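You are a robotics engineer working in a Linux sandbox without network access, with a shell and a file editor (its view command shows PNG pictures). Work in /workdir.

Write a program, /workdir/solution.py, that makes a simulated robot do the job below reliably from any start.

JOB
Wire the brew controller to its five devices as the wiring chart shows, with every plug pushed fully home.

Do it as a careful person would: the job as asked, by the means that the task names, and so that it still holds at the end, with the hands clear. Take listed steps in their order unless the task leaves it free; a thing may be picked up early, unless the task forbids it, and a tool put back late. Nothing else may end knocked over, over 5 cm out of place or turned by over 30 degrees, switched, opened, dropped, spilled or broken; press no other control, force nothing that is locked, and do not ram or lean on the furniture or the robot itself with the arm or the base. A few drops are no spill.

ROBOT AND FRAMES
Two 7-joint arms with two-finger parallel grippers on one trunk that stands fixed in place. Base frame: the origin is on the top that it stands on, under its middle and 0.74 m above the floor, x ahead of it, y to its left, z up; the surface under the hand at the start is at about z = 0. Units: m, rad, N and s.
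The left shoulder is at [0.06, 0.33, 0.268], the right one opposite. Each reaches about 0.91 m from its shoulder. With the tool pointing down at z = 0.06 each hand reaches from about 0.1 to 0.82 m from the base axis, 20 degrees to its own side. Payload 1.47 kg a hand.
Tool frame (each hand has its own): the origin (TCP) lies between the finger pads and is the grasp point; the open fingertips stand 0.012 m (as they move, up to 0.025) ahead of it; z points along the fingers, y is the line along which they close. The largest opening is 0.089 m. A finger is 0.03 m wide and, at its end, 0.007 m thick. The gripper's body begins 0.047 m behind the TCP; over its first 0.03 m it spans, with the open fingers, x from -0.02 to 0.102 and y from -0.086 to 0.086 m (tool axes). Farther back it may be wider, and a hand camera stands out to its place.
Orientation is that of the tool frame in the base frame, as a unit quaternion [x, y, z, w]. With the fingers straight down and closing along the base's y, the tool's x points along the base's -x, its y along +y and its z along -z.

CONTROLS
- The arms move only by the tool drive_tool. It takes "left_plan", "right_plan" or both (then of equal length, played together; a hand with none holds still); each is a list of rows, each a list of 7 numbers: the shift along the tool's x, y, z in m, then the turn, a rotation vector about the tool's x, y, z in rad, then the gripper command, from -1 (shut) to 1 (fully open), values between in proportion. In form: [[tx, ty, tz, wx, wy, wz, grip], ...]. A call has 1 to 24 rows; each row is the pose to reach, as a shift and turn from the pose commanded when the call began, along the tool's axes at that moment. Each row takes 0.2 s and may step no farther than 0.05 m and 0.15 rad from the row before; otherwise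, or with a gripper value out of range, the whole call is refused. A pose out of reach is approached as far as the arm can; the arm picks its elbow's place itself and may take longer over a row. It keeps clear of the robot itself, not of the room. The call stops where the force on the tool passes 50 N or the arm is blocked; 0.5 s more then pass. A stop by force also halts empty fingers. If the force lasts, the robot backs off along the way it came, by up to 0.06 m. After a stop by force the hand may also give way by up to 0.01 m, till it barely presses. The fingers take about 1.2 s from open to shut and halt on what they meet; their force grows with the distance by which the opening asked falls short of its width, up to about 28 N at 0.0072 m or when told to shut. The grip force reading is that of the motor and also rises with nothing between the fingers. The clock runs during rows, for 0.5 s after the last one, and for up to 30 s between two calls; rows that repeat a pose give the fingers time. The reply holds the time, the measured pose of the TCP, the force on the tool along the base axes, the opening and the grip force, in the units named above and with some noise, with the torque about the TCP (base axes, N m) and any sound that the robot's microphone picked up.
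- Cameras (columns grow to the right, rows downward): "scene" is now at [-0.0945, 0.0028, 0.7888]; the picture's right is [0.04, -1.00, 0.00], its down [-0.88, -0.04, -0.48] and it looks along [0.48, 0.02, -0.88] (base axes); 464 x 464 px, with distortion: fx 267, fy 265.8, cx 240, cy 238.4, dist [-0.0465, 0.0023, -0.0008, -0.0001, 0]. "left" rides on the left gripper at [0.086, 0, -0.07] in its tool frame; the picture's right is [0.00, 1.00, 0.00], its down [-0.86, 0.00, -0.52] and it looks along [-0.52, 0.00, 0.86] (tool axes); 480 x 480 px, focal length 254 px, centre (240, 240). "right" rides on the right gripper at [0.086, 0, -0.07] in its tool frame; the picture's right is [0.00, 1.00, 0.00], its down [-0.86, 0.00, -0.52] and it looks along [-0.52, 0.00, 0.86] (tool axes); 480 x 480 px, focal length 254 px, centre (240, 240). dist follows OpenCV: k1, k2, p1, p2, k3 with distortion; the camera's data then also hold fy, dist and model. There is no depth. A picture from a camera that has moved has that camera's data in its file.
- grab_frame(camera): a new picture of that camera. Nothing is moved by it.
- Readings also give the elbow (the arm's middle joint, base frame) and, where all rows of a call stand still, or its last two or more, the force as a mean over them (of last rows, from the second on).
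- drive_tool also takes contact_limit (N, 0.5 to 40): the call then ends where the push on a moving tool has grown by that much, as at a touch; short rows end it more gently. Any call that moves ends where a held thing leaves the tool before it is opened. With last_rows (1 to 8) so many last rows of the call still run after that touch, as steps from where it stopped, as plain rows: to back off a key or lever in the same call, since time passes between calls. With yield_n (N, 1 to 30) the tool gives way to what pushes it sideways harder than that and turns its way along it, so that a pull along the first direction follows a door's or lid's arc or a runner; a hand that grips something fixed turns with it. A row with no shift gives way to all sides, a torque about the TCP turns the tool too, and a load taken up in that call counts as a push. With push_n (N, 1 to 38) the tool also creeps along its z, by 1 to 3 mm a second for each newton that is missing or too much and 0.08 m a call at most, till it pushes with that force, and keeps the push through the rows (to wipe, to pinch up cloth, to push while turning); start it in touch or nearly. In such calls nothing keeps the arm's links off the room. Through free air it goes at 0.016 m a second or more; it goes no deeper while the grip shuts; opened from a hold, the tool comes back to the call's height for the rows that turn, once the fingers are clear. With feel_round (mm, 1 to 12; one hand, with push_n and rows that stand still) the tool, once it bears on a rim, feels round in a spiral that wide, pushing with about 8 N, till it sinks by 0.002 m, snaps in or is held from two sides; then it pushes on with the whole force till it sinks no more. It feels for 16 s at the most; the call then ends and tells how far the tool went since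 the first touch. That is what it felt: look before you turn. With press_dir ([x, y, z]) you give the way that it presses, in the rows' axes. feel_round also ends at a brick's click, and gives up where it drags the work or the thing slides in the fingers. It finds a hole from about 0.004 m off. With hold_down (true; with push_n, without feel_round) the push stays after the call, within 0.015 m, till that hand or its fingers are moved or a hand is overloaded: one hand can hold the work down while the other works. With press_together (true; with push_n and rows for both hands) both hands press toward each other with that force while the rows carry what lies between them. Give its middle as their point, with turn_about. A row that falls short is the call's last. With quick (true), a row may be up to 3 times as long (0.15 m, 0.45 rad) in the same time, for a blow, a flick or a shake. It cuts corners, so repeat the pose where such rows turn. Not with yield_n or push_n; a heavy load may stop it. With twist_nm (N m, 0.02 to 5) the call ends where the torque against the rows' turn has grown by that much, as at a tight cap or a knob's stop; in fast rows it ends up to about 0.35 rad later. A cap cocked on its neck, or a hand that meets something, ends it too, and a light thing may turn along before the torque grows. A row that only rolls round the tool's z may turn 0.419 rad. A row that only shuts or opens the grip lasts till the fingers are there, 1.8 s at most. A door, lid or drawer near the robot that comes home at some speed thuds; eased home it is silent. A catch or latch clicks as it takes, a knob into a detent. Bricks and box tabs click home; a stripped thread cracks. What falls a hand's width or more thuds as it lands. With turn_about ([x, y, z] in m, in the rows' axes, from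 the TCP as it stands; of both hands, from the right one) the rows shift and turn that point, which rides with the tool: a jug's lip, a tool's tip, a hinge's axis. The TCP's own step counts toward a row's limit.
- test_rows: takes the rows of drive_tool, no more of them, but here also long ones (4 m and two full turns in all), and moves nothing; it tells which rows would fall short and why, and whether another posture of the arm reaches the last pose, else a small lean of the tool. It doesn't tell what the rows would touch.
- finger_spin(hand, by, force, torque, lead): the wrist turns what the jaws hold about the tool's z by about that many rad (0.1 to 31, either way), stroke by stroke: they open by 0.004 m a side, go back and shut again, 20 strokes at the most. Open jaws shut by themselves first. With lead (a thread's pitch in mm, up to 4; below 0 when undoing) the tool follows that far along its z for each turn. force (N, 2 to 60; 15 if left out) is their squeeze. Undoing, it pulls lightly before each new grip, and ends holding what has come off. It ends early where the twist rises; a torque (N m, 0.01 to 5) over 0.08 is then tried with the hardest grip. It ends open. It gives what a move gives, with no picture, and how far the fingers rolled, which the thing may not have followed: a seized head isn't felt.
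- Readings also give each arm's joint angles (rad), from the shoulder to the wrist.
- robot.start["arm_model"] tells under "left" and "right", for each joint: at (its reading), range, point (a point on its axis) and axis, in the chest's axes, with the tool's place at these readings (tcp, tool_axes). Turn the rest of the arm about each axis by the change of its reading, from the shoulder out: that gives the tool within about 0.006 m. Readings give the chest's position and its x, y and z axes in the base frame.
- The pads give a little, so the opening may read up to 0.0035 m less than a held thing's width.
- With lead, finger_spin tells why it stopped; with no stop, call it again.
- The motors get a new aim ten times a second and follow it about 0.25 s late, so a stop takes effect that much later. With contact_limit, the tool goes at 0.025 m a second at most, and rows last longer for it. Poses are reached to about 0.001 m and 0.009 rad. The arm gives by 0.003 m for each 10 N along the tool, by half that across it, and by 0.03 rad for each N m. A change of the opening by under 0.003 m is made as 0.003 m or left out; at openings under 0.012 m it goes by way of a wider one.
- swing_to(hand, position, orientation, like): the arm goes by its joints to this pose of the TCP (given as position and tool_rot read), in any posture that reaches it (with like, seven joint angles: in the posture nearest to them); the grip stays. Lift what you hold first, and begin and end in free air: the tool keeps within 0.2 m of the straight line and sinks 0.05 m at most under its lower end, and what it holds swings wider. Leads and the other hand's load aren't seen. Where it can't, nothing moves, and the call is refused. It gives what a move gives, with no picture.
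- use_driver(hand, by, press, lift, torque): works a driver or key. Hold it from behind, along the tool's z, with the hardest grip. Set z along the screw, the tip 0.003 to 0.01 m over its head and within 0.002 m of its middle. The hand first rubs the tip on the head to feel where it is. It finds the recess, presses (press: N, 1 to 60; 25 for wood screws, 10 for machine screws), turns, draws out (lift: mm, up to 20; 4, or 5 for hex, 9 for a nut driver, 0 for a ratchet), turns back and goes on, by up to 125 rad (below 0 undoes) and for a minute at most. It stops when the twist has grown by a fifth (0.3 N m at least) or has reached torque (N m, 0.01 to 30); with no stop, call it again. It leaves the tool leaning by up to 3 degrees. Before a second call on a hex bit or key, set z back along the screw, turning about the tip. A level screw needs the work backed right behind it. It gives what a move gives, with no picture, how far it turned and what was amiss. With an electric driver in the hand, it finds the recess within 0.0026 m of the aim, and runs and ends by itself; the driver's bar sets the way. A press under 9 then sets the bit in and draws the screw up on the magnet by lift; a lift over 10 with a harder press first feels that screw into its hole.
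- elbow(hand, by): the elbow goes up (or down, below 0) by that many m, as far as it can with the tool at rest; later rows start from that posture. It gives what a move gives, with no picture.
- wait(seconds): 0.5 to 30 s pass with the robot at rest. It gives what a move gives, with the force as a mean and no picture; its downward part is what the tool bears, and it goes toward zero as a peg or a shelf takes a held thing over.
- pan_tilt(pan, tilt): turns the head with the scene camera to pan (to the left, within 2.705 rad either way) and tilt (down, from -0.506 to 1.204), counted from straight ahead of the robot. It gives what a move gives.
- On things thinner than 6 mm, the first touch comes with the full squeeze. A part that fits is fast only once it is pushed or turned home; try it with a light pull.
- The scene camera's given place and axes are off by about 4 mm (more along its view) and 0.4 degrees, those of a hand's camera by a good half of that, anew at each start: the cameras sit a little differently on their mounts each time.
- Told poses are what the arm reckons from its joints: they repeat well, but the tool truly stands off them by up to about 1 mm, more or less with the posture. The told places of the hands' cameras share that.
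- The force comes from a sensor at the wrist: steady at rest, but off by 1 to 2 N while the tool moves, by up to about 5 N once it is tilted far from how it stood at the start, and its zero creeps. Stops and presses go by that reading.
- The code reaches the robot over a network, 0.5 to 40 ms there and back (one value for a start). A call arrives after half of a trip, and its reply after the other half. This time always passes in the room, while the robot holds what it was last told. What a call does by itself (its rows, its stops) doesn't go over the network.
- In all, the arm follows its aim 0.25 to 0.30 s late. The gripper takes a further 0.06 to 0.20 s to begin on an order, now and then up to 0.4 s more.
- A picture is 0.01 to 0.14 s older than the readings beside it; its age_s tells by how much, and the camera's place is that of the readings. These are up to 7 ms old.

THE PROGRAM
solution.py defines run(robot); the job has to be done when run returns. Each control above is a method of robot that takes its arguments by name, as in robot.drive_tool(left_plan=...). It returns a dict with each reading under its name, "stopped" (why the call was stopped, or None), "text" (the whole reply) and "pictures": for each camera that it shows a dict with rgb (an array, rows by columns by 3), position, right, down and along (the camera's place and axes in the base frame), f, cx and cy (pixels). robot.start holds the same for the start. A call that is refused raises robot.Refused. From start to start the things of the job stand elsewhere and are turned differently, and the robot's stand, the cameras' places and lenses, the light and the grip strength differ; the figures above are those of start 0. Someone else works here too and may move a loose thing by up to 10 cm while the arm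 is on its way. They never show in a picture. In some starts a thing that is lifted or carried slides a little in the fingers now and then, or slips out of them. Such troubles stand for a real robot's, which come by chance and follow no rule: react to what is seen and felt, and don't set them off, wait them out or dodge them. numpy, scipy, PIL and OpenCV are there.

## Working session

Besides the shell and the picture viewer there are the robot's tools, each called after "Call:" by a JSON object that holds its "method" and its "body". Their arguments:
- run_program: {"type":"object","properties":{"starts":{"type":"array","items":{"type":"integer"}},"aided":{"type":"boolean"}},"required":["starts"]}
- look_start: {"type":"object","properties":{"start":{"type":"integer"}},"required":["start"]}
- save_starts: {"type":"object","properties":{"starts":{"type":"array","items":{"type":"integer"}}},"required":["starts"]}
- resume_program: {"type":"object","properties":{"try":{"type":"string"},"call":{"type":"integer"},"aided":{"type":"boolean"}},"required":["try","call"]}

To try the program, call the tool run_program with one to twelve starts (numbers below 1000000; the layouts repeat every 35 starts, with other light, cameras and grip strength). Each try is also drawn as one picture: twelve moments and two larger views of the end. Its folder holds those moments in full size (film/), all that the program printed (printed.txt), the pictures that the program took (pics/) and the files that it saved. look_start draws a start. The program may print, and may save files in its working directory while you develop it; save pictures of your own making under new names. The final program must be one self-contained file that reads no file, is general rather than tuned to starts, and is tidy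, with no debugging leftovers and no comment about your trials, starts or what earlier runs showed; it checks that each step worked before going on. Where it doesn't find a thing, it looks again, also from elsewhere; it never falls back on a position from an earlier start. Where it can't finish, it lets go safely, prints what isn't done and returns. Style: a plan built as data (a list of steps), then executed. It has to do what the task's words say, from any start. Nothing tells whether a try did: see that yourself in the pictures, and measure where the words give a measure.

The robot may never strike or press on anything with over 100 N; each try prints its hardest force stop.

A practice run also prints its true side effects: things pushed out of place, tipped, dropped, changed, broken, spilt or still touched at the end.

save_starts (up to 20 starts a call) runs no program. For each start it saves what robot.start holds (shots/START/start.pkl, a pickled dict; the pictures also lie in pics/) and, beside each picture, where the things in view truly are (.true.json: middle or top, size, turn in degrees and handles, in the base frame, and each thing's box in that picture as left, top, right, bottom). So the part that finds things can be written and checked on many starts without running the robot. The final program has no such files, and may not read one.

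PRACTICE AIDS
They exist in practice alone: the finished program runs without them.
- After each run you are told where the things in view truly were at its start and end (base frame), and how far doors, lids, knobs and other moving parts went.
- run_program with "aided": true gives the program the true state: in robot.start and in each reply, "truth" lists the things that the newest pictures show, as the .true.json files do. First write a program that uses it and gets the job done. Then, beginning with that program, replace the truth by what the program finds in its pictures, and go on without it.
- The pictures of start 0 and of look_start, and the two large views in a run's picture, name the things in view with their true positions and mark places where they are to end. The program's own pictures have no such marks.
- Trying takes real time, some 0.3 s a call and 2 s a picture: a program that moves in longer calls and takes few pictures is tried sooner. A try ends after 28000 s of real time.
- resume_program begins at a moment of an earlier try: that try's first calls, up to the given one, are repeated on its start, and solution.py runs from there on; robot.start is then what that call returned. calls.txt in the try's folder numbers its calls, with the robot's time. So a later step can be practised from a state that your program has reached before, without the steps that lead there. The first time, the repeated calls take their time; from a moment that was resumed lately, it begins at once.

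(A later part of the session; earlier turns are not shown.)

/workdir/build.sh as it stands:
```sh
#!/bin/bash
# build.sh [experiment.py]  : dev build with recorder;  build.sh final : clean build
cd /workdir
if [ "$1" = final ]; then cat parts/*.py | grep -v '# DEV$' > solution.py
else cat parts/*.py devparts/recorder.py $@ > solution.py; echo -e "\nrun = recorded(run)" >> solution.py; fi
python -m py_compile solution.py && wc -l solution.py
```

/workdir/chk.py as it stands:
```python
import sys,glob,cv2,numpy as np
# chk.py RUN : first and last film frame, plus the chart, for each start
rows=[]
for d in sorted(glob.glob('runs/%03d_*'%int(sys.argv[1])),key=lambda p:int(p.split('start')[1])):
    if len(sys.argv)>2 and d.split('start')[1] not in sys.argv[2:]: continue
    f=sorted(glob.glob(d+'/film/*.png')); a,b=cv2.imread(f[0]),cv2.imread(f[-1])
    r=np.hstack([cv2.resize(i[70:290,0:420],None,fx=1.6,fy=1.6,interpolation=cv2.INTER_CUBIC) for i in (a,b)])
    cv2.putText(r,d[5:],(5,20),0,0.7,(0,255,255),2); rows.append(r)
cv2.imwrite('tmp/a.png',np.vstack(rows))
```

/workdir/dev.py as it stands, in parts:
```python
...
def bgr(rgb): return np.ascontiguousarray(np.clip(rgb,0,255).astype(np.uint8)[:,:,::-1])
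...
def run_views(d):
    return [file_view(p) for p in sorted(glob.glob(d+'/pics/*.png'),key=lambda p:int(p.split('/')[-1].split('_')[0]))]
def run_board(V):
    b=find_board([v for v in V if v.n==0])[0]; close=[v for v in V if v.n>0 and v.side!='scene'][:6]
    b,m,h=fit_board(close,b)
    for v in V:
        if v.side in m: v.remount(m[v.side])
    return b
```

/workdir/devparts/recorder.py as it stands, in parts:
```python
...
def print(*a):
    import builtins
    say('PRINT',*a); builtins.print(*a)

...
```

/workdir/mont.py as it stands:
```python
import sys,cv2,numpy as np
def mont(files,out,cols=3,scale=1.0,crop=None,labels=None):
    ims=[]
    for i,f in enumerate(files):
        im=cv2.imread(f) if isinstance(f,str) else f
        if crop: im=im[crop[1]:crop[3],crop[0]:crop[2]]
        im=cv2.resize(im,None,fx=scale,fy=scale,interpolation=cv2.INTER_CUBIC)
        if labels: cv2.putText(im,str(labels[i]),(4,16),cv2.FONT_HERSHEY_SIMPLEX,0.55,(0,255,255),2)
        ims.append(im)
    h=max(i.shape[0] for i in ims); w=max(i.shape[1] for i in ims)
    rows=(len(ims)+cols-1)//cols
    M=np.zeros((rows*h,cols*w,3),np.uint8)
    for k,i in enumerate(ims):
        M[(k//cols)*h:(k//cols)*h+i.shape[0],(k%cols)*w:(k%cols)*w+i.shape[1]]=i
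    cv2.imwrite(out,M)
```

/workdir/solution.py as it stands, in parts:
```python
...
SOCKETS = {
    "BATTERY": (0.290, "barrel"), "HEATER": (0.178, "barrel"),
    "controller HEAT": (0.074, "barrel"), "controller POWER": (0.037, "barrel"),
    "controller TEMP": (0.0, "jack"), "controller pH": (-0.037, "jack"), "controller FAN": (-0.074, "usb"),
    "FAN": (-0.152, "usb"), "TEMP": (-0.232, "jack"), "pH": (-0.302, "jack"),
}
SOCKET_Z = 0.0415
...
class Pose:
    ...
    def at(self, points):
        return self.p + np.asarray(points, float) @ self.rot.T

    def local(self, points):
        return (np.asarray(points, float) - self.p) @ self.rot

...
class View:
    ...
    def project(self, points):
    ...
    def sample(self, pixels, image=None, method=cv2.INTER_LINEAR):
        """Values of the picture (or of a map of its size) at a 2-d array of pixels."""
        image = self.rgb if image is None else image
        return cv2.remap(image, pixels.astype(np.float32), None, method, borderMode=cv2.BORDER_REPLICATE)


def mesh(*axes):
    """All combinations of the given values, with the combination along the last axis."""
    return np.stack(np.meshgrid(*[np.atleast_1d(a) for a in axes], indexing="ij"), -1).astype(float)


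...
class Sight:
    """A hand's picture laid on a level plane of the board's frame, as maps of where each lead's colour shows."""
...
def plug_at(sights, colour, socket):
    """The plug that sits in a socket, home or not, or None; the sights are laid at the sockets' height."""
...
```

Call:
{"method": "resume_program", "body": {"try": "051_start219", "call": 524}}

```text
start 219: the program ran to its end; ended at 948 s after 16 calls; force stops 0; side effects: none; picture: runs/055_start219/film.png
truly, at the start (base frame, m): red lead middle [0.357, 0.233, 0.003]; red plug middle [0.492, 0.23, 0.007], turned -109.0 degrees; red plug middle [0.469, 0.165, 0.007], turned -109.0 degrees; black lead middle [0.288, 0.071, 0.003]; black plug middle [0.421, 0.076, 0.007], turned -103.0 degrees; black plug middle [0.406, 0.01, 0.007], turned -103.0 degrees; blue lead middle [0.31, -0.081, 0.003]; blue plug middle [0.443, -0.056, 0.007], turned -94.0 degrees; blue plug middle [0.438, -0.124, 0.007], turned -94.0 degrees; white lead middle [0.282, -0.245, 0.003]; white plug middle [0.397, -0.178, 0.007], turned -75.0 degrees; white plug middle [0.415, -0.244, 0.007], turned -75.0 degrees; yellow lead middle [0.327, -0.402, 0.003]; yellow plug middle [0.459, -0.376, 0.007], turned -94.0 degrees; yellow plug middle [0.455, -0.444, 0.007], turned -94.0 degrees; airlock bell middle [0.355, 0.285, 0.019], turned -90.0 degrees
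truly, at the end (base frame, m): red lead middle [0.368, 0.121, 0.01]; red plug middle [0.501, 0.078, 0.041], turned -90.0 degrees; red plug middle [0.47, 0.163, 0.007], turned -71.0 degrees; black lead middle [0.288, 0.071, 0.003]; black plug middle [0.421, 0.076, 0.007], turned -103.0 degrees; black plug middle [0.406, 0.01, 0.007], turned -103.0 degrees; blue lead middle [0.393, -0.263, 0.024]; blue plug middle [0.504, -0.137, 0.042], turned -90.0 degrees; blue plug middle [0.504, -0.402, 0.042], turned -91.0 degrees; white lead middle [0.377, -0.224, 0.016]; white plug middle [0.501, -0.174, 0.042], turned -90.0 degrees; white plug middle [0.501, -0.252, 0.042], turned -90.0 degrees; yellow lead middle [0.39, -0.229, 0.022]; yellow plug middle [0.504, -0.1, 0.042], turned -90.0 degrees; yellow plug middle [0.504, -0.332, 0.042], turned -90.0 degrees; airlock bell middle [0.445, 0.285, 0.019], turned -90.0 degrees
[0.486, 0.0772, 0.0607] pitch 0.032 [-9.6, 0.2, 0.9] [0.1, 0.2, 0.02] 0.0133 ['heard: snap']
[0.4859, 0.0773, 0.0605] pitch 0.038 [-15.3, 0.7, 2.7] [0.07, 0.16, 0.04] 0.0133 ['heard: snap']
[0.4861, 0.0771, 0.0606] pitch 0.036 [-18.0, 1.5, 3.0] [0.16, 0.22, 0.09] 0.0133 ['heard: snap']
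[0.487, 0.0773, 0.0609] pitch 0.030 [-20.3, 1.7, 3.8] [0.19, 0.29, 0.08] 0.0133 ['heard: snap']
[0.4869, 0.0774, 0.0608] pitch 0.036 [-23.8, 3.5, 5.8] [0.14, 0.46, 0.07] 0.0133 ['heard: snap']
[0.4869, 0.0776, 0.0607] pitch 0.040 [-24.8, 1.3, 3.4] [0.22, 0.57, -0.02] 0.0129 ['heard: snap']
[0.487, 0.0773, 0.0609] pitch 0.034 [-27.8, 3.1, 3.8] [0.13, 0.56, 0.0] 0.0129 ['heard: snap']
[0.487, 0.0774, 0.0609] pitch 0.034 [-32.0, 3.2, 5.0] [0.19, 0.57, 0.14] 0.0129 ['heard: snap']
[0.4869, 0.0777, 0.0608] pitch 0.042 [-16.6, -4.4, -4.7] [0.0, 0.58, -0.01] 0.0129 ['heard: snap']
[0.4868, 0.0777, 0.0608] pitch 0.048 [-11.7, -3.7, -4.6] [0.03, 0.45, -0.06] 0.0129 ['heard: snap']
[0.4867, 0.0776, 0.0607] pitch 0.054 [-8.4, -2.5, -3.1] [0.01, 0.45, -0.1] 0.0129 ['heard: snap']
[0.4866, 0.0776, 0.0606] pitch 0.060 [-5.4, -2.9, -3.2] [0.06, 0.29, -0.08] 0.0133 ['heard: snap']
[0.4865, 0.0776, 0.0605] pitch 0.062 [-3.0, -2.6, -3.6] [0.05, 0.32, -0.11] 0.0133 ['heard: snap']
[0.4864, 0.0773, 0.0605] pitch 0.064 [-2.5, -0.9, -2.2] [0.11, 0.28, -0.15] 0.0133 ['heard: snap']
True
[0.4893, 0.0768, 0.0624] pitch 0.082 [-0.5, -0.6, 0.3] [0.1, -0.08, 0.01] 0.022 ['heard: snap']
[0.4886, 0.0771, 0.27] pitch 0.084 [-0.4, -0.5, 0.5] [0.07, -0.05, 0.02] 0.022 ['heard: snap']
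```

```bash
cd /workdir && ./build.sh final && awk 'length>120' solution.py; grep -n "say(\|dev_\|\.tag\|DEV\|open(\|pickle\|truth" solution.py; cp solution.py old/final_f.py; rm -rf old/parts_v10; cp -r parts old/parts_v10; diff old/final_e.py solution.py; md5sum solution.py
```

```text
1694 solution.py
110c110
< FIRM_PUSH, HARDEST_PUSH = 18.0, 38.0
---
> FIRM_PUSH, HARDEST_PUSH = 30.0, 38.0
1552c1552
<         for _ in range(20):
---
>         for _ in range(24):
1564c1564
<         for _ in range(4):
---
>         for _ in range(6):
b8d0c25d6687e574b82302c454c6672d  solution.py
```

Call:
{"method": "run_program", "body": {"starts": [224,225,226,227,228,229,230,231,232,233,234,235]}}

```text
start 224: the program ran to its end; ended at 958 s after 615 calls; force stops 0; side effects: none; picture: runs/056_start224/film.png
truly, at the start (base frame, m): red lead middle [0.255, 0.355, 0.003]; red plug middle [0.388, 0.351, 0.007], turned -106.0 degrees; red plug middle [0.368, 0.286, 0.007], turned -106.0 degrees; black lead middle [0.264, 0.14, 0.003]; black plug middle [0.386, 0.194, 0.007], turned -81.0 degrees; black plug middle [0.396, 0.127, 0.007], turned -81.0 degrees; blue lead middle [0.299, 0.026, 0.003]; blue plug middle [0.425, 0.074, 0.007], turned -84.0 degrees; blue plug middle [0.432, 0.006, 0.007], turned -84.0 degrees; white lead middle [0.326, -0.086, 0.003]; white plug middle [0.452, -0.044, 0.007], turned -87.0 degrees; white plug middle [0.456, -0.112, 0.007], turned -87.0 degrees; yellow lead middle [0.209, -0.105, 0.004]; yellow plug middle [0.343, -0.098, 0.007], turned -102.0 degrees; yellow plug middle [0.33, -0.165, 0.007], turned -102.0 degrees; airlock bell middle [0.355, 0.435, 0.019], turned -90.0 degrees
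truly, at the end (base frame, m): red lead middle [0.376, 0.172, 0.019]; red plug middle [0.501, 0.228, 0.041], turned -90.0 degrees; red plug middle [0.501, 0.124, 0.042], turned -90.0 degrees; black lead middle [0.39, 0.213, 0.019]; black plug middle [0.501, 0.34, 0.041], turned -90.0 degrees; black plug middle [0.501, 0.087, 0.042], turned -90.0 degrees; blue lead middle [0.393, -0.113, 0.025]; blue plug middle [0.504, 0.013, 0.042], turned -90.0 degrees; blue plug middle [0.504, -0.251, 0.042], turned -91.0 degrees; white lead middle [0.377, -0.053, 0.018]; white plug middle [0.501, -0.024, 0.042], turned -90.0 degrees; white plug middle [0.501, -0.102, 0.042], turned -90.0 degrees; yellow lead middle [0.389, -0.079, 0.022]; yellow plug middle [0.504, 0.05, 0.042], turned -90.0 degrees; yellow plug middle [0.504, -0.182, 0.042], turned -90.0 degrees; airlock bell middle [0.355, 0.435, 0.019], turned -90.0 degrees
All ten plugs are home.

start 225: the program ran to its end; ended at 1374 s after 848 calls; force stops 0; side effects: none; picture: runs/056_start225/film.png
truly, at the start (base frame, m): red lead middle [0.247, 0.162, 0.004]; red plug middle [0.383, 0.196, 0.007], turned -87.0 degrees; red plug middle [0.367, 0.107, 0.007], turned -92.0 degrees; black lead middle [0.346, 0.11, 0.003]; black plug middle [0.454, 0.176, 0.007], turned -82.0 degrees; black plug middle [0.483, 0.113, 0.007], turned -73.0 degrees; blue lead middle [0.329, -0.009, 0.003]; blue plug middle [0.461, 0.022, 0.007], turned -92.0 degrees; blue plug middle [0.459, -0.046, 0.007], turned -92.0 degrees; white lead middle [0.321, -0.118, 0.003]; white plug middle [0.449, -0.082, 0.007], turned -89.0 degrees; white plug middle [0.45, -0.15, 0.007], turned -89.0 degrees; yellow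 lead middle [0.255, -0.304, 0.003]; yellow plug middle [0.35, -0.208, 0.007], turned -59.0 degrees; yellow plug middle [0.384, -0.267, 0.007], turned -59.0 degrees; wiring chart middle [0.719, -0.003, 0.133], turned -90.0 degrees
truly, at the end (base frame, m): red lead middle [0.378, 0.129, 0.015]; red plug middle [0.501, 0.178, 0.041], turned -90.0 degrees; red plug middle [0.501, 0.074, 0.041], turned -90.0 degrees; black lead middle [0.389, 0.162, 0.022]; black plug middle [0.502, 0.29, 0.042], turned -90.0 degrees; black plug middle [0.502, 0.037, 0.042], turned -91.0 degrees; blue lead middle [0.391, -0.17, 0.024]; blue plug middle [0.504, -0.037, 0.042], turned -89.0 degrees; blue plug middle [0.504, -0.302, 0.042], turned -90.0 degrees; white lead middle [0.376, -0.105, 0.017]; white plug middle [0.501, -0.074, 0.041], turned -91.0 degrees; white plug middle [0.501, -0.152, 0.042], turned -91.0 degrees; yellow lead middle [0.388, -0.119, 0.02]; yellow plug middle [0.504, 0.0, 0.042], turned -90.0 degrees; yellow plug middle [0.504, -0.232, 0.042], turned -90.0 degrees; airlock bell middle [0.355, 0.385, 0.019], turned -90.0 degrees
All ten plugs are home.

start 226: the program ran to its end; ended at 1034 s after 652 calls; force stops 0; side effects: none; picture: runs/056_start226/film.png
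truly, at the start (base frame, m): red lead middle [0.329, 0.342, 0.003]; red plug middle [0.466, 0.352, 0.007], turned -109.0 degrees; red plug middle [0.443, 0.288, 0.007], turned -109.0 degrees; black lead middle [0.229, 0.176, 0.003]; black plug middle [0.361, 0.185, 0.007], turned -101.0 degrees; black plug middle [0.348, 0.118, 0.007], turned -101.0 degrees; blue lead middle [0.297, 0.073, 0.003]; blue plug middle [0.432, 0.105, 0.007], turned -97.0 degrees; blue plug middle [0.423, 0.037, 0.007], turned -97.0 degrees; white lead middle [0.232, -0.118, 0.003]; white plug middle [0.361, -0.086, 0.007], turned -91.0 degrees; white plug middle [0.36, -0.154, 0.007], turned -91.0 degrees; yellow lead middle [0.305, -0.306, 0.003]; yellow plug middle [0.387, -0.199, 0.007], turned -52.0 degrees; yellow plug middle [0.429, -0.253, 0.007], turned -52.0 degrees; wiring chart middle [0.681, 0.0, 0.133], turned -90.0 degrees
truly, at the end (base frame, m): red lead middle [0.342, 0.106, 0.021]; red plug middle [0.452, 0.178, 0.042], turned -90.0 degrees; red plug middle [0.452, 0.074, 0.042], turned -90.0 degrees; black lead middle [0.342, 0.162, 0.017]; black plug middle [0.451, 0.29, 0.041], turned -91.0 degrees; black plug middle [0.451, 0.037, 0.041], turned -91.0 degrees; blue lead middle [0.382, -0.141, 0.04]; blue plug middle [0.454, -0.037, 0.042], turned -91.0 degrees; blue plug middle [0.454, -0.302, 0.042], turned -91.0 degrees; white lead middle [0.326, -0.118, 0.018]; white plug middle [0.451, -0.074, 0.041], turned -89.0 degrees; white plug middle [0.451, -0.152, 0.042], turned -90.0 degrees; yellow lead middle [0.336, -0.12, 0.025]; yellow plug middle [0.454, 0.0, 0.042], turned -90.0 degrees; yellow plug middle [0.454, -0.232, 0.042], turned -90.0 degrees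; airlock bell middle [0.395, 0.385, 0.019], turned -90.0 degrees
All ten plugs are home.

start 227: the program ran to its end; ended at 1151 s after 674 calls; force stops 0; side effects: none; picture: runs/056_start227/film.png
truly, at the start (base frame, m): red lead middle [0.146, 0.165, 0.003]; red plug middle [0.274, 0.2, 0.007], turned -89.0 degrees; red plug middle [0.275, 0.132, 0.007], turned -89.0 degrees; black lead middle [0.195, 0.037, 0.003]; black plug middle [0.322, 0.074, 0.007], turned -88.0 degrees; black plug middle [0.324, 0.006, 0.007], turned -88.0 degrees; blue lead middle [0.282, -0.088, 0.004]; blue plug middle [0.405, -0.039, 0.007], turned -84.0 degrees; blue plug middle [0.418, -0.106, 0.007], turned -84.0 degrees; white lead middle [0.264, -0.115, 0.005]; white plug middle [0.404, -0.153, 0.007], turned -114.0 degrees; white plug middle [0.347, -0.205, 0.007], turned -115.0 degrees; yellow lead middle [0.284, -0.311, 0.003]; yellow plug middle [0.418, -0.32, 0.007], turned -108.0 degrees; yellow plug middle [0.397, -0.385, 0.007], turned -108.0 degrees; wiring chart middle [0.669, -0.066, 0.133], turned -91.0 degrees
truly, at the end (base frame, m): red lead middle [0.326, 0.072, 0.02]; red plug middle [0.452, 0.128, 0.042], turned -90.0 degrees; red plug middle [0.452, 0.024, 0.042], turned -90.0 degrees; black lead middle [0.34, 0.113, 0.019]; black plug middle [0.452, 0.24, 0.042], turned -90.0 degrees; black plug middle [0.452, -0.013, 0.042], turned -91.0 degrees; blue lead middle [0.342, -0.22, 0.022]; blue plug middle [0.454, -0.087, 0.042], turned -90.0 degrees; blue plug middle [0.454, -0.352, 0.042], turned -89.0 degrees; white lead middle [0.329, -0.143, 0.016]; white plug middle [0.451, -0.124, 0.042], turned -90.0 degrees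; white plug middle [0.451, -0.202, 0.041], turned -91.0 degrees; yellow lead middle [0.338, -0.169, 0.022]; yellow plug middle [0.454, -0.05, 0.042], turned -90.0 degrees; yellow plug middle [0.454, -0.282, 0.042], turned -90.0 degrees; stick thermometer middle [0.405, 0.55, 0.067], turned -90.0 degrees
All ten plugs are home.

start 228: the program ran to its end; ended at 1164 s after 689 calls; force stops 0; side effects: none; picture: runs/056_start228/film.png
truly, at the start (base frame, m): red lead middle [0.297, 0.247, 0.003]; red plug middle [0.427, 0.22, 0.007], turned -116.0 degrees; red plug middle [0.397, 0.159, 0.007], turned -117.0 degrees; black lead middle [0.346, 0.103, 0.003]; black plug middle [0.472, 0.16, 0.007], turned -94.0 degrees; black plug middle [0.468, 0.092, 0.007], turned -94.0 degrees; blue lead middle [0.343, -0.041, 0.003]; blue plug middle [0.474, -0.012, 0.007], turned -87.0 degrees; blue plug middle [0.474, -0.069, 0.007], turned -91.0 degrees; white lead middle [0.339, -0.095, 0.005]; white plug middle [0.466, -0.139, 0.007], turned -120.0 degrees; white plug middle [0.425, -0.194, 0.007], turned -122.0 degrees; yellow lead middle [0.27, -0.318, 0.003]; yellow plug middle [0.398, -0.275, 0.007], turned -86.0 degrees; yellow plug middle [0.403, -0.342, 0.007], turned -86.0 degrees; airlock bell middle [0.355, 0.335, 0.019], turned -90.0 degrees
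truly, at the end (base frame, m): red lead middle [0.376, 0.08, 0.019]; red plug middle [0.502, 0.128, 0.042], turned -90.0 degrees; red plug middle [0.502, 0.024, 0.042], turned -90.0 degrees; black lead middle [0.392, 0.103, 0.022]; black plug middle [0.502, 0.24, 0.042], turned -90.0 degrees; black plug middle [0.502, -0.013, 0.042], turned -91.0 degrees; blue lead middle [0.392, -0.21, 0.025]; blue plug middle [0.504, -0.087, 0.042], turned -90.0 degrees; blue plug middle [0.504, -0.352, 0.042], turned -91.0 degrees; white lead middle [0.376, -0.17, 0.017]; white plug middle [0.501, -0.124, 0.041], turned -89.0 degrees; white plug middle [0.501, -0.202, 0.042], turned -90.0 degrees; yellow lead middle [0.389, -0.178, 0.023]; yellow plug middle [0.504, -0.05, 0.042], turned -90.0 degrees; yellow plug middle [0.504, -0.282, 0.042], turned -90.0 degrees; stick thermometer middle [0.455, 0.55, 0.067], turned -90.0 degrees
All ten plugs are home.

start 229: the program ran to its end; ended at 990 s after 618 calls; force stops 0; side effects: none; picture: runs/056_start229/film.png
truly, at the start (base frame, m): red lead middle [0.265, 0.213, 0.003]; red plug middle [0.376, 0.286, 0.007], turned -71.0 degrees; red plug middle [0.398, 0.222, 0.007], turned -71.0 degrees; black lead middle [0.223, 0.159, 0.004]; black plug middle [0.357, 0.159, 0.007], turned -101.0 degrees; black plug middle [0.34, 0.102, 0.007], turned -102.0 degrees; blue lead middle [0.307, 0.074, 0.003]; blue plug middle [0.441, 0.09, 0.007], turned -99.0 degrees; blue plug middle [0.43, 0.023, 0.007], turned -99.0 degrees; white lead middle [0.29, -0.089, 0.003]; white plug middle [0.418, -0.124, 0.007], turned -120.0 degrees; white plug middle [0.383, -0.182, 0.007], turned -120.0 degrees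; yellow lead middle [0.322, -0.383, 0.003]; yellow plug middle [0.409, -0.279, 0.007], turned -54.0 degrees; yellow plug middle [0.448, -0.335, 0.007], turned -55.0 degrees; airlock bell middle [0.305, 0.385, 0.019], turned -90.0 degrees
truly, at the end (base frame, m): red lead middle [0.326, 0.13, 0.019]; red plug middle [0.451, 0.178, 0.042], turned -90.0 degrees; red plug middle [0.451, 0.074, 0.041], turned -90.0 degrees; black lead middle [0.339, 0.162, 0.021]; black plug middle [0.452, 0.29, 0.041], turned -90.0 degrees; black plug middle [0.451, 0.037, 0.041], turned -90.0 degrees; blue lead middle [0.378, -0.182, 0.027]; blue plug middle [0.454, -0.037, 0.042], turned -89.0 degrees; blue plug middle [0.454, -0.301, 0.042], turned -92.0 degrees; white lead middle [0.326, -0.106, 0.017]; white plug middle [0.451, -0.074, 0.041], turned -92.0 degrees; white plug middle [0.451, -0.152, 0.041], turned -90.0 degrees; yellow lead middle [0.371, -0.114, 0.027]; yellow plug middle [0.454, 0.0, 0.042], turned -90.0 degrees; yellow plug middle [0.454, -0.232, 0.042], turned -91.0 degrees; airlock bell middle [0.395, 0.385, 0.019], turned -90.0 degrees
All ten plugs are home.

start 230: the program ran to its end; ended at 1152 s after 703 calls; force stops 0; side effects: none; picture: runs/056_start230/film.png
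truly, at the start (base frame, m): red lead middle [0.342, 0.235, 0.003]; red plug middle [0.465, 0.286, 0.007], turned -82.0 degrees; red plug middle [0.474, 0.218, 0.007], turned -82.0 degrees; black lead middle [0.321, 0.123, 0.003]; black plug middle [0.441, 0.173, 0.007], turned -75.0 degrees; black plug middle [0.453, 0.113, 0.007], turned -86.0 degrees; blue lead middle [0.328, -0.002, 0.003]; blue plug middle [0.455, 0.028, 0.007], turned -89.0 degrees; blue plug middle [0.462, -0.037, 0.007], turned -92.0 degrees; white lead middle [0.244, -0.077, 0.003]; white plug middle [0.377, -0.074, 0.007], turned -104.0 degrees; white plug middle [0.36, -0.141, 0.007], turned -104.0 degrees; yellow lead middle [0.292, -0.203, 0.003]; yellow plug middle [0.426, -0.189, 0.007], turned -98.0 degrees; yellow plug middle [0.416, -0.256, 0.007], turned -99.0 degrees; airlock bell middle [0.355, 0.385, 0.019], turned -90.0 degrees
truly, at the end (base frame, m): red lead middle [0.376, 0.12, 0.017]; red plug middle [0.501, 0.178, 0.041], turned -90.0 degrees; red plug middle [0.501, 0.074, 0.041], turned -90.0 degrees; black lead middle [0.39, 0.167, 0.021]; black plug middle [0.501, 0.29, 0.042], turned -91.0 degrees; black plug middle [0.501, 0.038, 0.042], turned -91.0 degrees; blue lead middle [0.392, -0.16, 0.025]; blue plug middle [0.504, -0.037, 0.042], turned -90.0 degrees; blue plug middle [0.504, -0.302, 0.042], turned -91.0 degrees; white lead middle [0.376, -0.117, 0.017]; white plug middle [0.501, -0.074, 0.041], turned -89.0 degrees; white plug middle [0.501, -0.152, 0.042], turned -90.0 degrees; yellow lead middle [0.389, -0.128, 0.023]; yellow plug middle [0.504, 0.0, 0.042], turned -90.0 degrees; yellow plug middle [0.504, -0.232, 0.042], turned -90.0 degrees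; airlock bell middle [0.355, 0.385, 0.019], turned -90.0 degrees
All ten plugs are home.

start 231: the program ran to its end; ended at 2196 s after 1267 calls; force stops 0; side effects: none; picture: runs/056_start231/film.png
truly, at the start (base frame, m): red lead middle [0.256, 0.321, 0.003]; red plug middle [0.385, 0.351, 0.007], turned -92.0 degrees; red plug middle [0.383, 0.283, 0.007], turned -92.0 degrees; black lead middle [0.335, 0.194, 0.003]; black plug middle [0.466, 0.211, 0.007], turned -98.0 degrees; black plug middle [0.457, 0.143, 0.007], turned -98.0 degrees; blue lead middle [0.332, 0.001, 0.004]; blue plug middle [0.453, 0.086, 0.007], turned -67.0 degrees; blue plug middle [0.451, 0.016, 0.007], turned -58.0 degrees; white lead middle [0.311, -0.079, 0.006]; white plug middle [0.435, -0.044, 0.007], turned -90.0 degrees; white plug middle [0.443, -0.103, 0.007], turned -86.0 degrees; yellow lead middle [0.304, -0.106, 0.003]; yellow plug middle [0.432, -0.147, 0.007], turned -123.0 degrees; yellow plug middle [0.395, -0.205, 0.007], turned -117.0 degrees; wiring chart middle [0.731, 0.05, 0.133], turned -90.0 degrees
truly, at the end (base frame, m): red lead middle [0.376, 0.172, 0.019]; red plug middle [0.502, 0.228, 0.042], turned -90.0 degrees; red plug middle [0.501, 0.124, 0.041], turned -90.0 degrees; black lead middle [0.39, 0.213, 0.019]; black plug middle [0.501, 0.34, 0.042], turned -90.0 degrees; black plug middle [0.502, 0.087, 0.042], turned -90.0 degrees; blue lead middle [0.41, -0.089, 0.022]; blue plug middle [0.504, 0.013, 0.042], turned -90.0 degrees; blue plug middle [0.504, -0.251, 0.042], turned -91.0 degrees; white lead middle [0.383, -0.031, 0.018]; white plug middle [0.501, -0.024, 0.042], turned -90.0 degrees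; white plug middle [0.501, -0.102, 0.042], turned -89.0 degrees; yellow lead middle [0.41, -0.065, 0.026]; yellow plug middle [0.504, 0.05, 0.042], turned -90.0 degrees; yellow plug middle [0.504, -0.182, 0.042], turned -91.0 degrees; airlock bell middle [0.355, 0.435, 0.019], turned -90.0 degrees
The white plug for FAN needs another try: the fingers can't get down round the lead.
The white plug for FAN needs another try: the fingers can't get down round the lead.
The yellow plug for controller TEMP needs another try: the fingers can't get down round the lead.
The yellow plug for controller TEMP needs another try: the fingers don't hold the lead as they should.
The yellow plug for controller TEMP needs another try: the fingers don't hold the lead as they should.
All ten plugs are home.

start 232: the program ran to its end; ended at 1185 s after 729 calls; force stops 0; side effects: none; picture: runs/056_start232/film.png
truly, at the start (base frame, m): red lead middle [0.255, 0.254, 0.003]; red plug middle [0.387, 0.249, 0.007], turned -107.0 degrees; red plug middle [0.367, 0.184, 0.007], turned -107.0 degrees; black lead middle [0.213, 0.02, 0.003]; black plug middle [0.345, 0.031, 0.007], turned -100.0 degrees; black plug middle [0.333, -0.036, 0.007], turned -100.0 degrees; blue lead middle [0.296, 0.014, 0.008]; blue plug middle [0.424, -0.009, 0.007], turned -113.0 degrees; blue plug middle [0.398, -0.072, 0.007], turned -113.0 degrees; white lead middle [0.294, -0.113, 0.003]; white plug middle [0.426, -0.122, 0.007], turned -109.0 degrees; white plug middle [0.405, -0.186, 0.007], turned -109.0 degrees; yellow lead middle [0.282, -0.273, 0.003]; yellow plug middle [0.414, -0.245, 0.007], turned -92.0 degrees; yellow plug middle [0.411, -0.312, 0.007],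 turned -92.0 degrees; airlock bell middle [0.395, 0.335, 0.019], turned -90.0 degrees
truly, at the end (base frame, m): red lead middle [0.326, 0.08, 0.019]; red plug middle [0.452, 0.128, 0.042], turned -90.0 degrees; red plug middle [0.452, 0.024, 0.042], turned -90.0 degrees; black lead middle [0.34, 0.113, 0.023]; black plug middle [0.452, -0.013, 0.042], turned -91.0 degrees; blue lead middle [0.342, -0.206, 0.027]; blue plug middle [0.454, -0.087, 0.042], turned -90.0 degrees; blue plug middle [0.454, -0.352, 0.042], turned -91.0 degrees; white lead middle [0.326, -0.169, 0.017]; white plug middle [0.451, -0.124, 0.041], turned -89.0 degrees; white plug middle [0.451, -0.202, 0.042], turned -90.0 degrees; yellow lead middle [0.338, -0.173, 0.023]; yellow plug middle [0.454, -0.05, 0.042], turned -90.0 degrees; yellow plug middle [0.454, -0.282, 0.042], turned -90.0 degrees; stick thermometer middle [0.405, 0.55, 0.067], turned -90.0 degrees; airlock bell middle [0.395, 0.335, 0.019], turned -90.0 degrees
All ten plugs are home.

start 233: the program ran to its end; ended at 1229 s after 776 calls; force stops 0; side effects: none; picture: runs/056_start233/film.png
truly, at the start (base frame, m): red lead middle [0.253, 0.269, 0.003]; red plug middle [0.378, 0.312, 0.007], turned -86.0 degrees; red plug middle [0.383, 0.244, 0.007], turned -86.0 degrees; black lead middle [0.155, 0.157, 0.003]; black plug middle [0.278, 0.206, 0.007], turned -83.0 degrees; black plug middle [0.286, 0.139, 0.007], turned -83.0 degrees; blue lead middle [0.243, 0.005, 0.003]; blue plug middle [0.354, 0.082, 0.007], turned -70.0 degrees; blue plug middle [0.378, 0.018, 0.007], turned -70.0 degrees; white lead middle [0.23, -0.11, 0.003]; white plug middle [0.334, -0.029, 0.007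], turned -67.0 degrees; white plug middle [0.362, -0.091, 0.007], turned -67.0 degrees; yellow lead middle [0.106, -0.205, 0.003]; yellow plug middle [0.234, -0.162, 0.007], turned -83.0 degrees; yellow plug middle [0.238, -0.228, 0.007], turned -86.0 degrees; wiring chart middle [0.631, 0.05, 0.133], turned -90.0 degrees
truly, at the end (base frame, m): red lead middle [0.276, 0.172, 0.017]; red plug middle [0.401, 0.228, 0.041], turned -90.0 degrees; red plug middle [0.402, 0.124, 0.042], turned -90.0 degrees; black lead middle [0.289, 0.214, 0.022]; black plug middle [0.402, 0.34, 0.042], turned -89.0 degrees; black plug middle [0.402, 0.087, 0.042], turned -91.0 degrees; blue lead middle [0.292, -0.11, 0.023]; blue plug middle [0.404, 0.013, 0.042], turned -90.0 degrees; blue plug middle [0.404, -0.252, 0.042], turned -91.0 degrees; white lead middle [0.276, -0.072, 0.017]; white plug middle [0.401, -0.024, 0.042], turned -90.0 degrees; white plug middle [0.401, -0.102, 0.042], turned -89.0 degrees; yellow lead middle [0.289, -0.075, 0.023]; yellow plug middle [0.404, 0.05, 0.042], turned -89.0 degrees; yellow plug middle [0.404, -0.182, 0.042], turned -90.0 degrees; airlock bell middle [0.345, 0.435, 0.019], turned -90.0 degrees
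The yellow plug for TEMP needs another try: it found no way there; nothing moved.
The yellow plug for TEMP needs another try: it found no way there; nothing moved.
The yellow plug for TEMP needs another try: the fingers can't get down round the lead.
All ten plugs are home.

start 234: the program ran to its end; ended at 1258 s after 755 calls; force stops 0; side effects: none; picture: runs/056_start234/film.png
truly, at the start (base frame, m): red lead middle [0.204, 0.18, 0.003]; red plug middle [0.318, 0.248, 0.007], turned -74.0 degrees; red plug middle [0.333, 0.191, 0.007], turned -66.0 degrees; black lead middle [0.311, 0.205, 0.003]; black plug middle [0.436, 0.248, 0.007], turned -83.0 degrees; black plug middle [0.443, 0.181, 0.007], turned -84.0 degrees; blue lead middle [0.352, 0.009, 0.003]; blue plug middle [0.464, 0.086, 0.007], turned -69.0 degrees; blue plug middle [0.485, 0.022, 0.007], turned -74.0 degrees; white lead middle [0.322, -0.088, 0.003]; white plug middle [0.439, -0.022, 0.007], turned -70.0 degrees; white plug middle [0.453, -0.087, 0.007], turned -81.0 degrees; yellow lead middle [0.321, -0.294, 0.003]; yellow plug middle [0.423, -0.205, 0.007], turned -64.0 degrees; yellow plug middle [0.453, -0.266, 0.007], turned -64.0 degrees; airlock bell middle [0.355, 0.435, 0.019], turned -90.0 degrees
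truly, at the end (base frame, m): red lead middle [0.377, 0.166, 0.019]; red plug middle [0.502, 0.228, 0.042], turned -90.0 degrees; red plug middle [0.502, 0.124, 0.042], turned -90.0 degrees; black lead middle [0.389, 0.215, 0.021]; black plug middle [0.501, 0.34, 0.041], turned -89.0 degrees; black plug middle [0.501, 0.088, 0.042], turned -91.0 degrees; blue lead middle [0.391, -0.119, 0.024]; blue plug middle [0.504, 0.013, 0.042], turned -90.0 degrees; blue plug middle [0.504, -0.252, 0.042], turned -90.0 degrees; white lead middle [0.376, -0.061, 0.017]; white plug middle [0.501, -0.024, 0.042], turned -90.0 degrees; white plug middle [0.501, -0.102, 0.042], turned -90.0 degrees; yellow lead middle [0.387, -0.068, 0.023]; yellow plug middle [0.504, 0.05, 0.042], turned -90.0 degrees; yellow plug middle [0.504, -0.182, 0.042], turned -90.0 degrees; airlock bell middle [0.355, 0.435, 0.019], turned -90.0 degrees
All ten plugs are home.

start 235: the program ran to its end; ended at 1052 s after 645 calls; force stops 0; side effects: none; picture: runs/056_start235/film.png
truly, at the start (base frame, m): red lead middle [0.273, 0.22, 0.003]; red plug middle [0.406, 0.215, 0.007], turned -107.0 degrees; red plug middle [0.386, 0.15, 0.007], turned -107.0 degrees; black lead middle [0.246, 0.099, 0.003]; black plug middle [0.379, 0.089, 0.007], turned -109.0 degrees; black plug middle [0.356, 0.024, 0.007], turned -109.0 degrees; blue lead middle [0.25, -0.05, 0.004]; blue plug middle [0.384, -0.058, 0.007], turned -105.0 degrees; blue plug middle [0.366, -0.121, 0.007], turned -111.0 degrees; white lead middle [0.308, -0.151, 0.003]; white plug middle [0.434, -0.193, 0.007], turned -123.0 degrees; white plug middle [0.396, -0.25, 0.007], turned -123.0 degrees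; yellow lead middle [0.257, -0.406, 0.003]; yellow plug middle [0.351, -0.31, 0.007], turned -59.0 degrees; yellow plug middle [0.386, -0.368, 0.007], turned -59.0 degrees; airlock bell middle [0.305, 0.285, 0.019], turned -90.0 degrees
truly, at the end (base frame, m): red lead middle [0.327, 0.035, 0.018]; red plug middle [0.451, 0.078, 0.042], turned -89.0 degrees; red plug middle [0.452, -0.026, 0.042], turned -90.0 degrees; black lead middle [0.339, 0.063, 0.022]; black plug middle [0.451, 0.19, 0.041], turned -90.0 degrees; black plug middle [0.452, -0.063, 0.042], turned -91.0 degrees; blue lead middle [0.343, -0.261, 0.022]; blue plug middle [0.454, -0.137, 0.042], turned -90.0 degrees; blue plug middle [0.454, -0.402, 0.042], turned -91.0 degrees; white lead middle [0.33, -0.186, 0.019]; white plug middle [0.451, -0.174, 0.042], turned -90.0 degrees; white plug middle [0.451, -0.252, 0.042], turned -91.0 degrees; yellow lead middle [0.34, -0.232, 0.022]; yellow plug middle [0.454, -0.1, 0.042], turned -90.0 degrees; yellow plug middle [0.454, -0.332, 0.042], turned -90.0 degrees; stick thermometer middle [0.405, 0.5, 0.067], turned -90.0 degrees
All ten plugs are home.
```

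```bash
cd /workdir && md5sum solution.py old/final_f.py && python chk.py 056 224 225 226 227 228 229 && cp tmp/a.png tmp/c1.png && python chk.py 056 230 231 232 233 234 235 && cp tmp/a.png tmp/c2.png && cat > t.py <<'EOF'
from dev import *
ims=[]
for s0 in range(224,236):
    d='runs/056_start%d'%s0
    V=run_views(d); b=run_board(V)
    L=[v for v in V if v.side=='left' and v.n>0 and abs(b.local(v.eye.p)[1]-0.25)<0.01 and b.local(v.eye.p)[2]>0.27]
    v=L[-1]; sock='BATTERY'
    s=Sight(v,b,SOCKET_Z); p=plug_at([s],'black',sock)
    print(s0,v.n,V[-1].n,np.round(b.p,4),'front %.4f score %.2f'%(p.pose.p[0],p.score))
    P=b.at(mesh(np.arange(0.012,-0.05,-0.0002),SOCKETS[sock][0]+np.arange(0.02,-0.02,-0.0002),SOCKET_Z)[:,:,0])
    im=bgr(255*(v.sample(v.project(P),method=cv2.INTER_CUBIC).clip(0)/255)**0.6); cv2.putText(im,str(s0),(3,300),0,0.6,(0,255,255),1); ims.append(im)
cv2.imwrite('tmp/a.png',np.vstack([np.hstack(ims[i:i+6]) for i in range(0,len(ims),6)]))
EOF
timeout 540 python t.py
```

```text
b8d0c25d6687e574b82302c454c6672d  solution.py
b8d0c25d6687e574b82302c454c6672d  old/final_f.py
224 662 669 [ 0.5147  0.0499 -0.    ] front -0.0025 score 0.54
225 894 905 [ 0.5141 -0.0005 -0.    ] front 0.0025 score 0.74
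226 697 706 [ 0.4647  0.0005 -0.    ] front -0.0015 score 0.55
227 721 729 [ 0.4645 -0.0499  0.0001] front 0.0005 score 0.70
228 731 742 [ 0.5143 -0.0501  0.    ] front -0.0005 score 0.85
229 664 672 [ 0.465  -0.0002  0.    ] front 0.0005 score 0.74
230 745 757 [0.5143 0.0005 0.    ] front 0.0015 score 0.75
231 1335 1335 [ 0.5144  0.0501 -0.0001] front 0.0005 score 0.75
232 777 785 [ 0.4648 -0.0499 -0.    ] front 0.0025 score 0.78
233 834 834 [ 0.4142  0.0498 -0.0001] front 0.0025 score 0.73
234 806 813 [0.5146 0.0505 0.0001] front -0.0005 score 0.69
235 690 698 [ 0.4644 -0.0994  0.    ] front -0.0015 score 0.62
```

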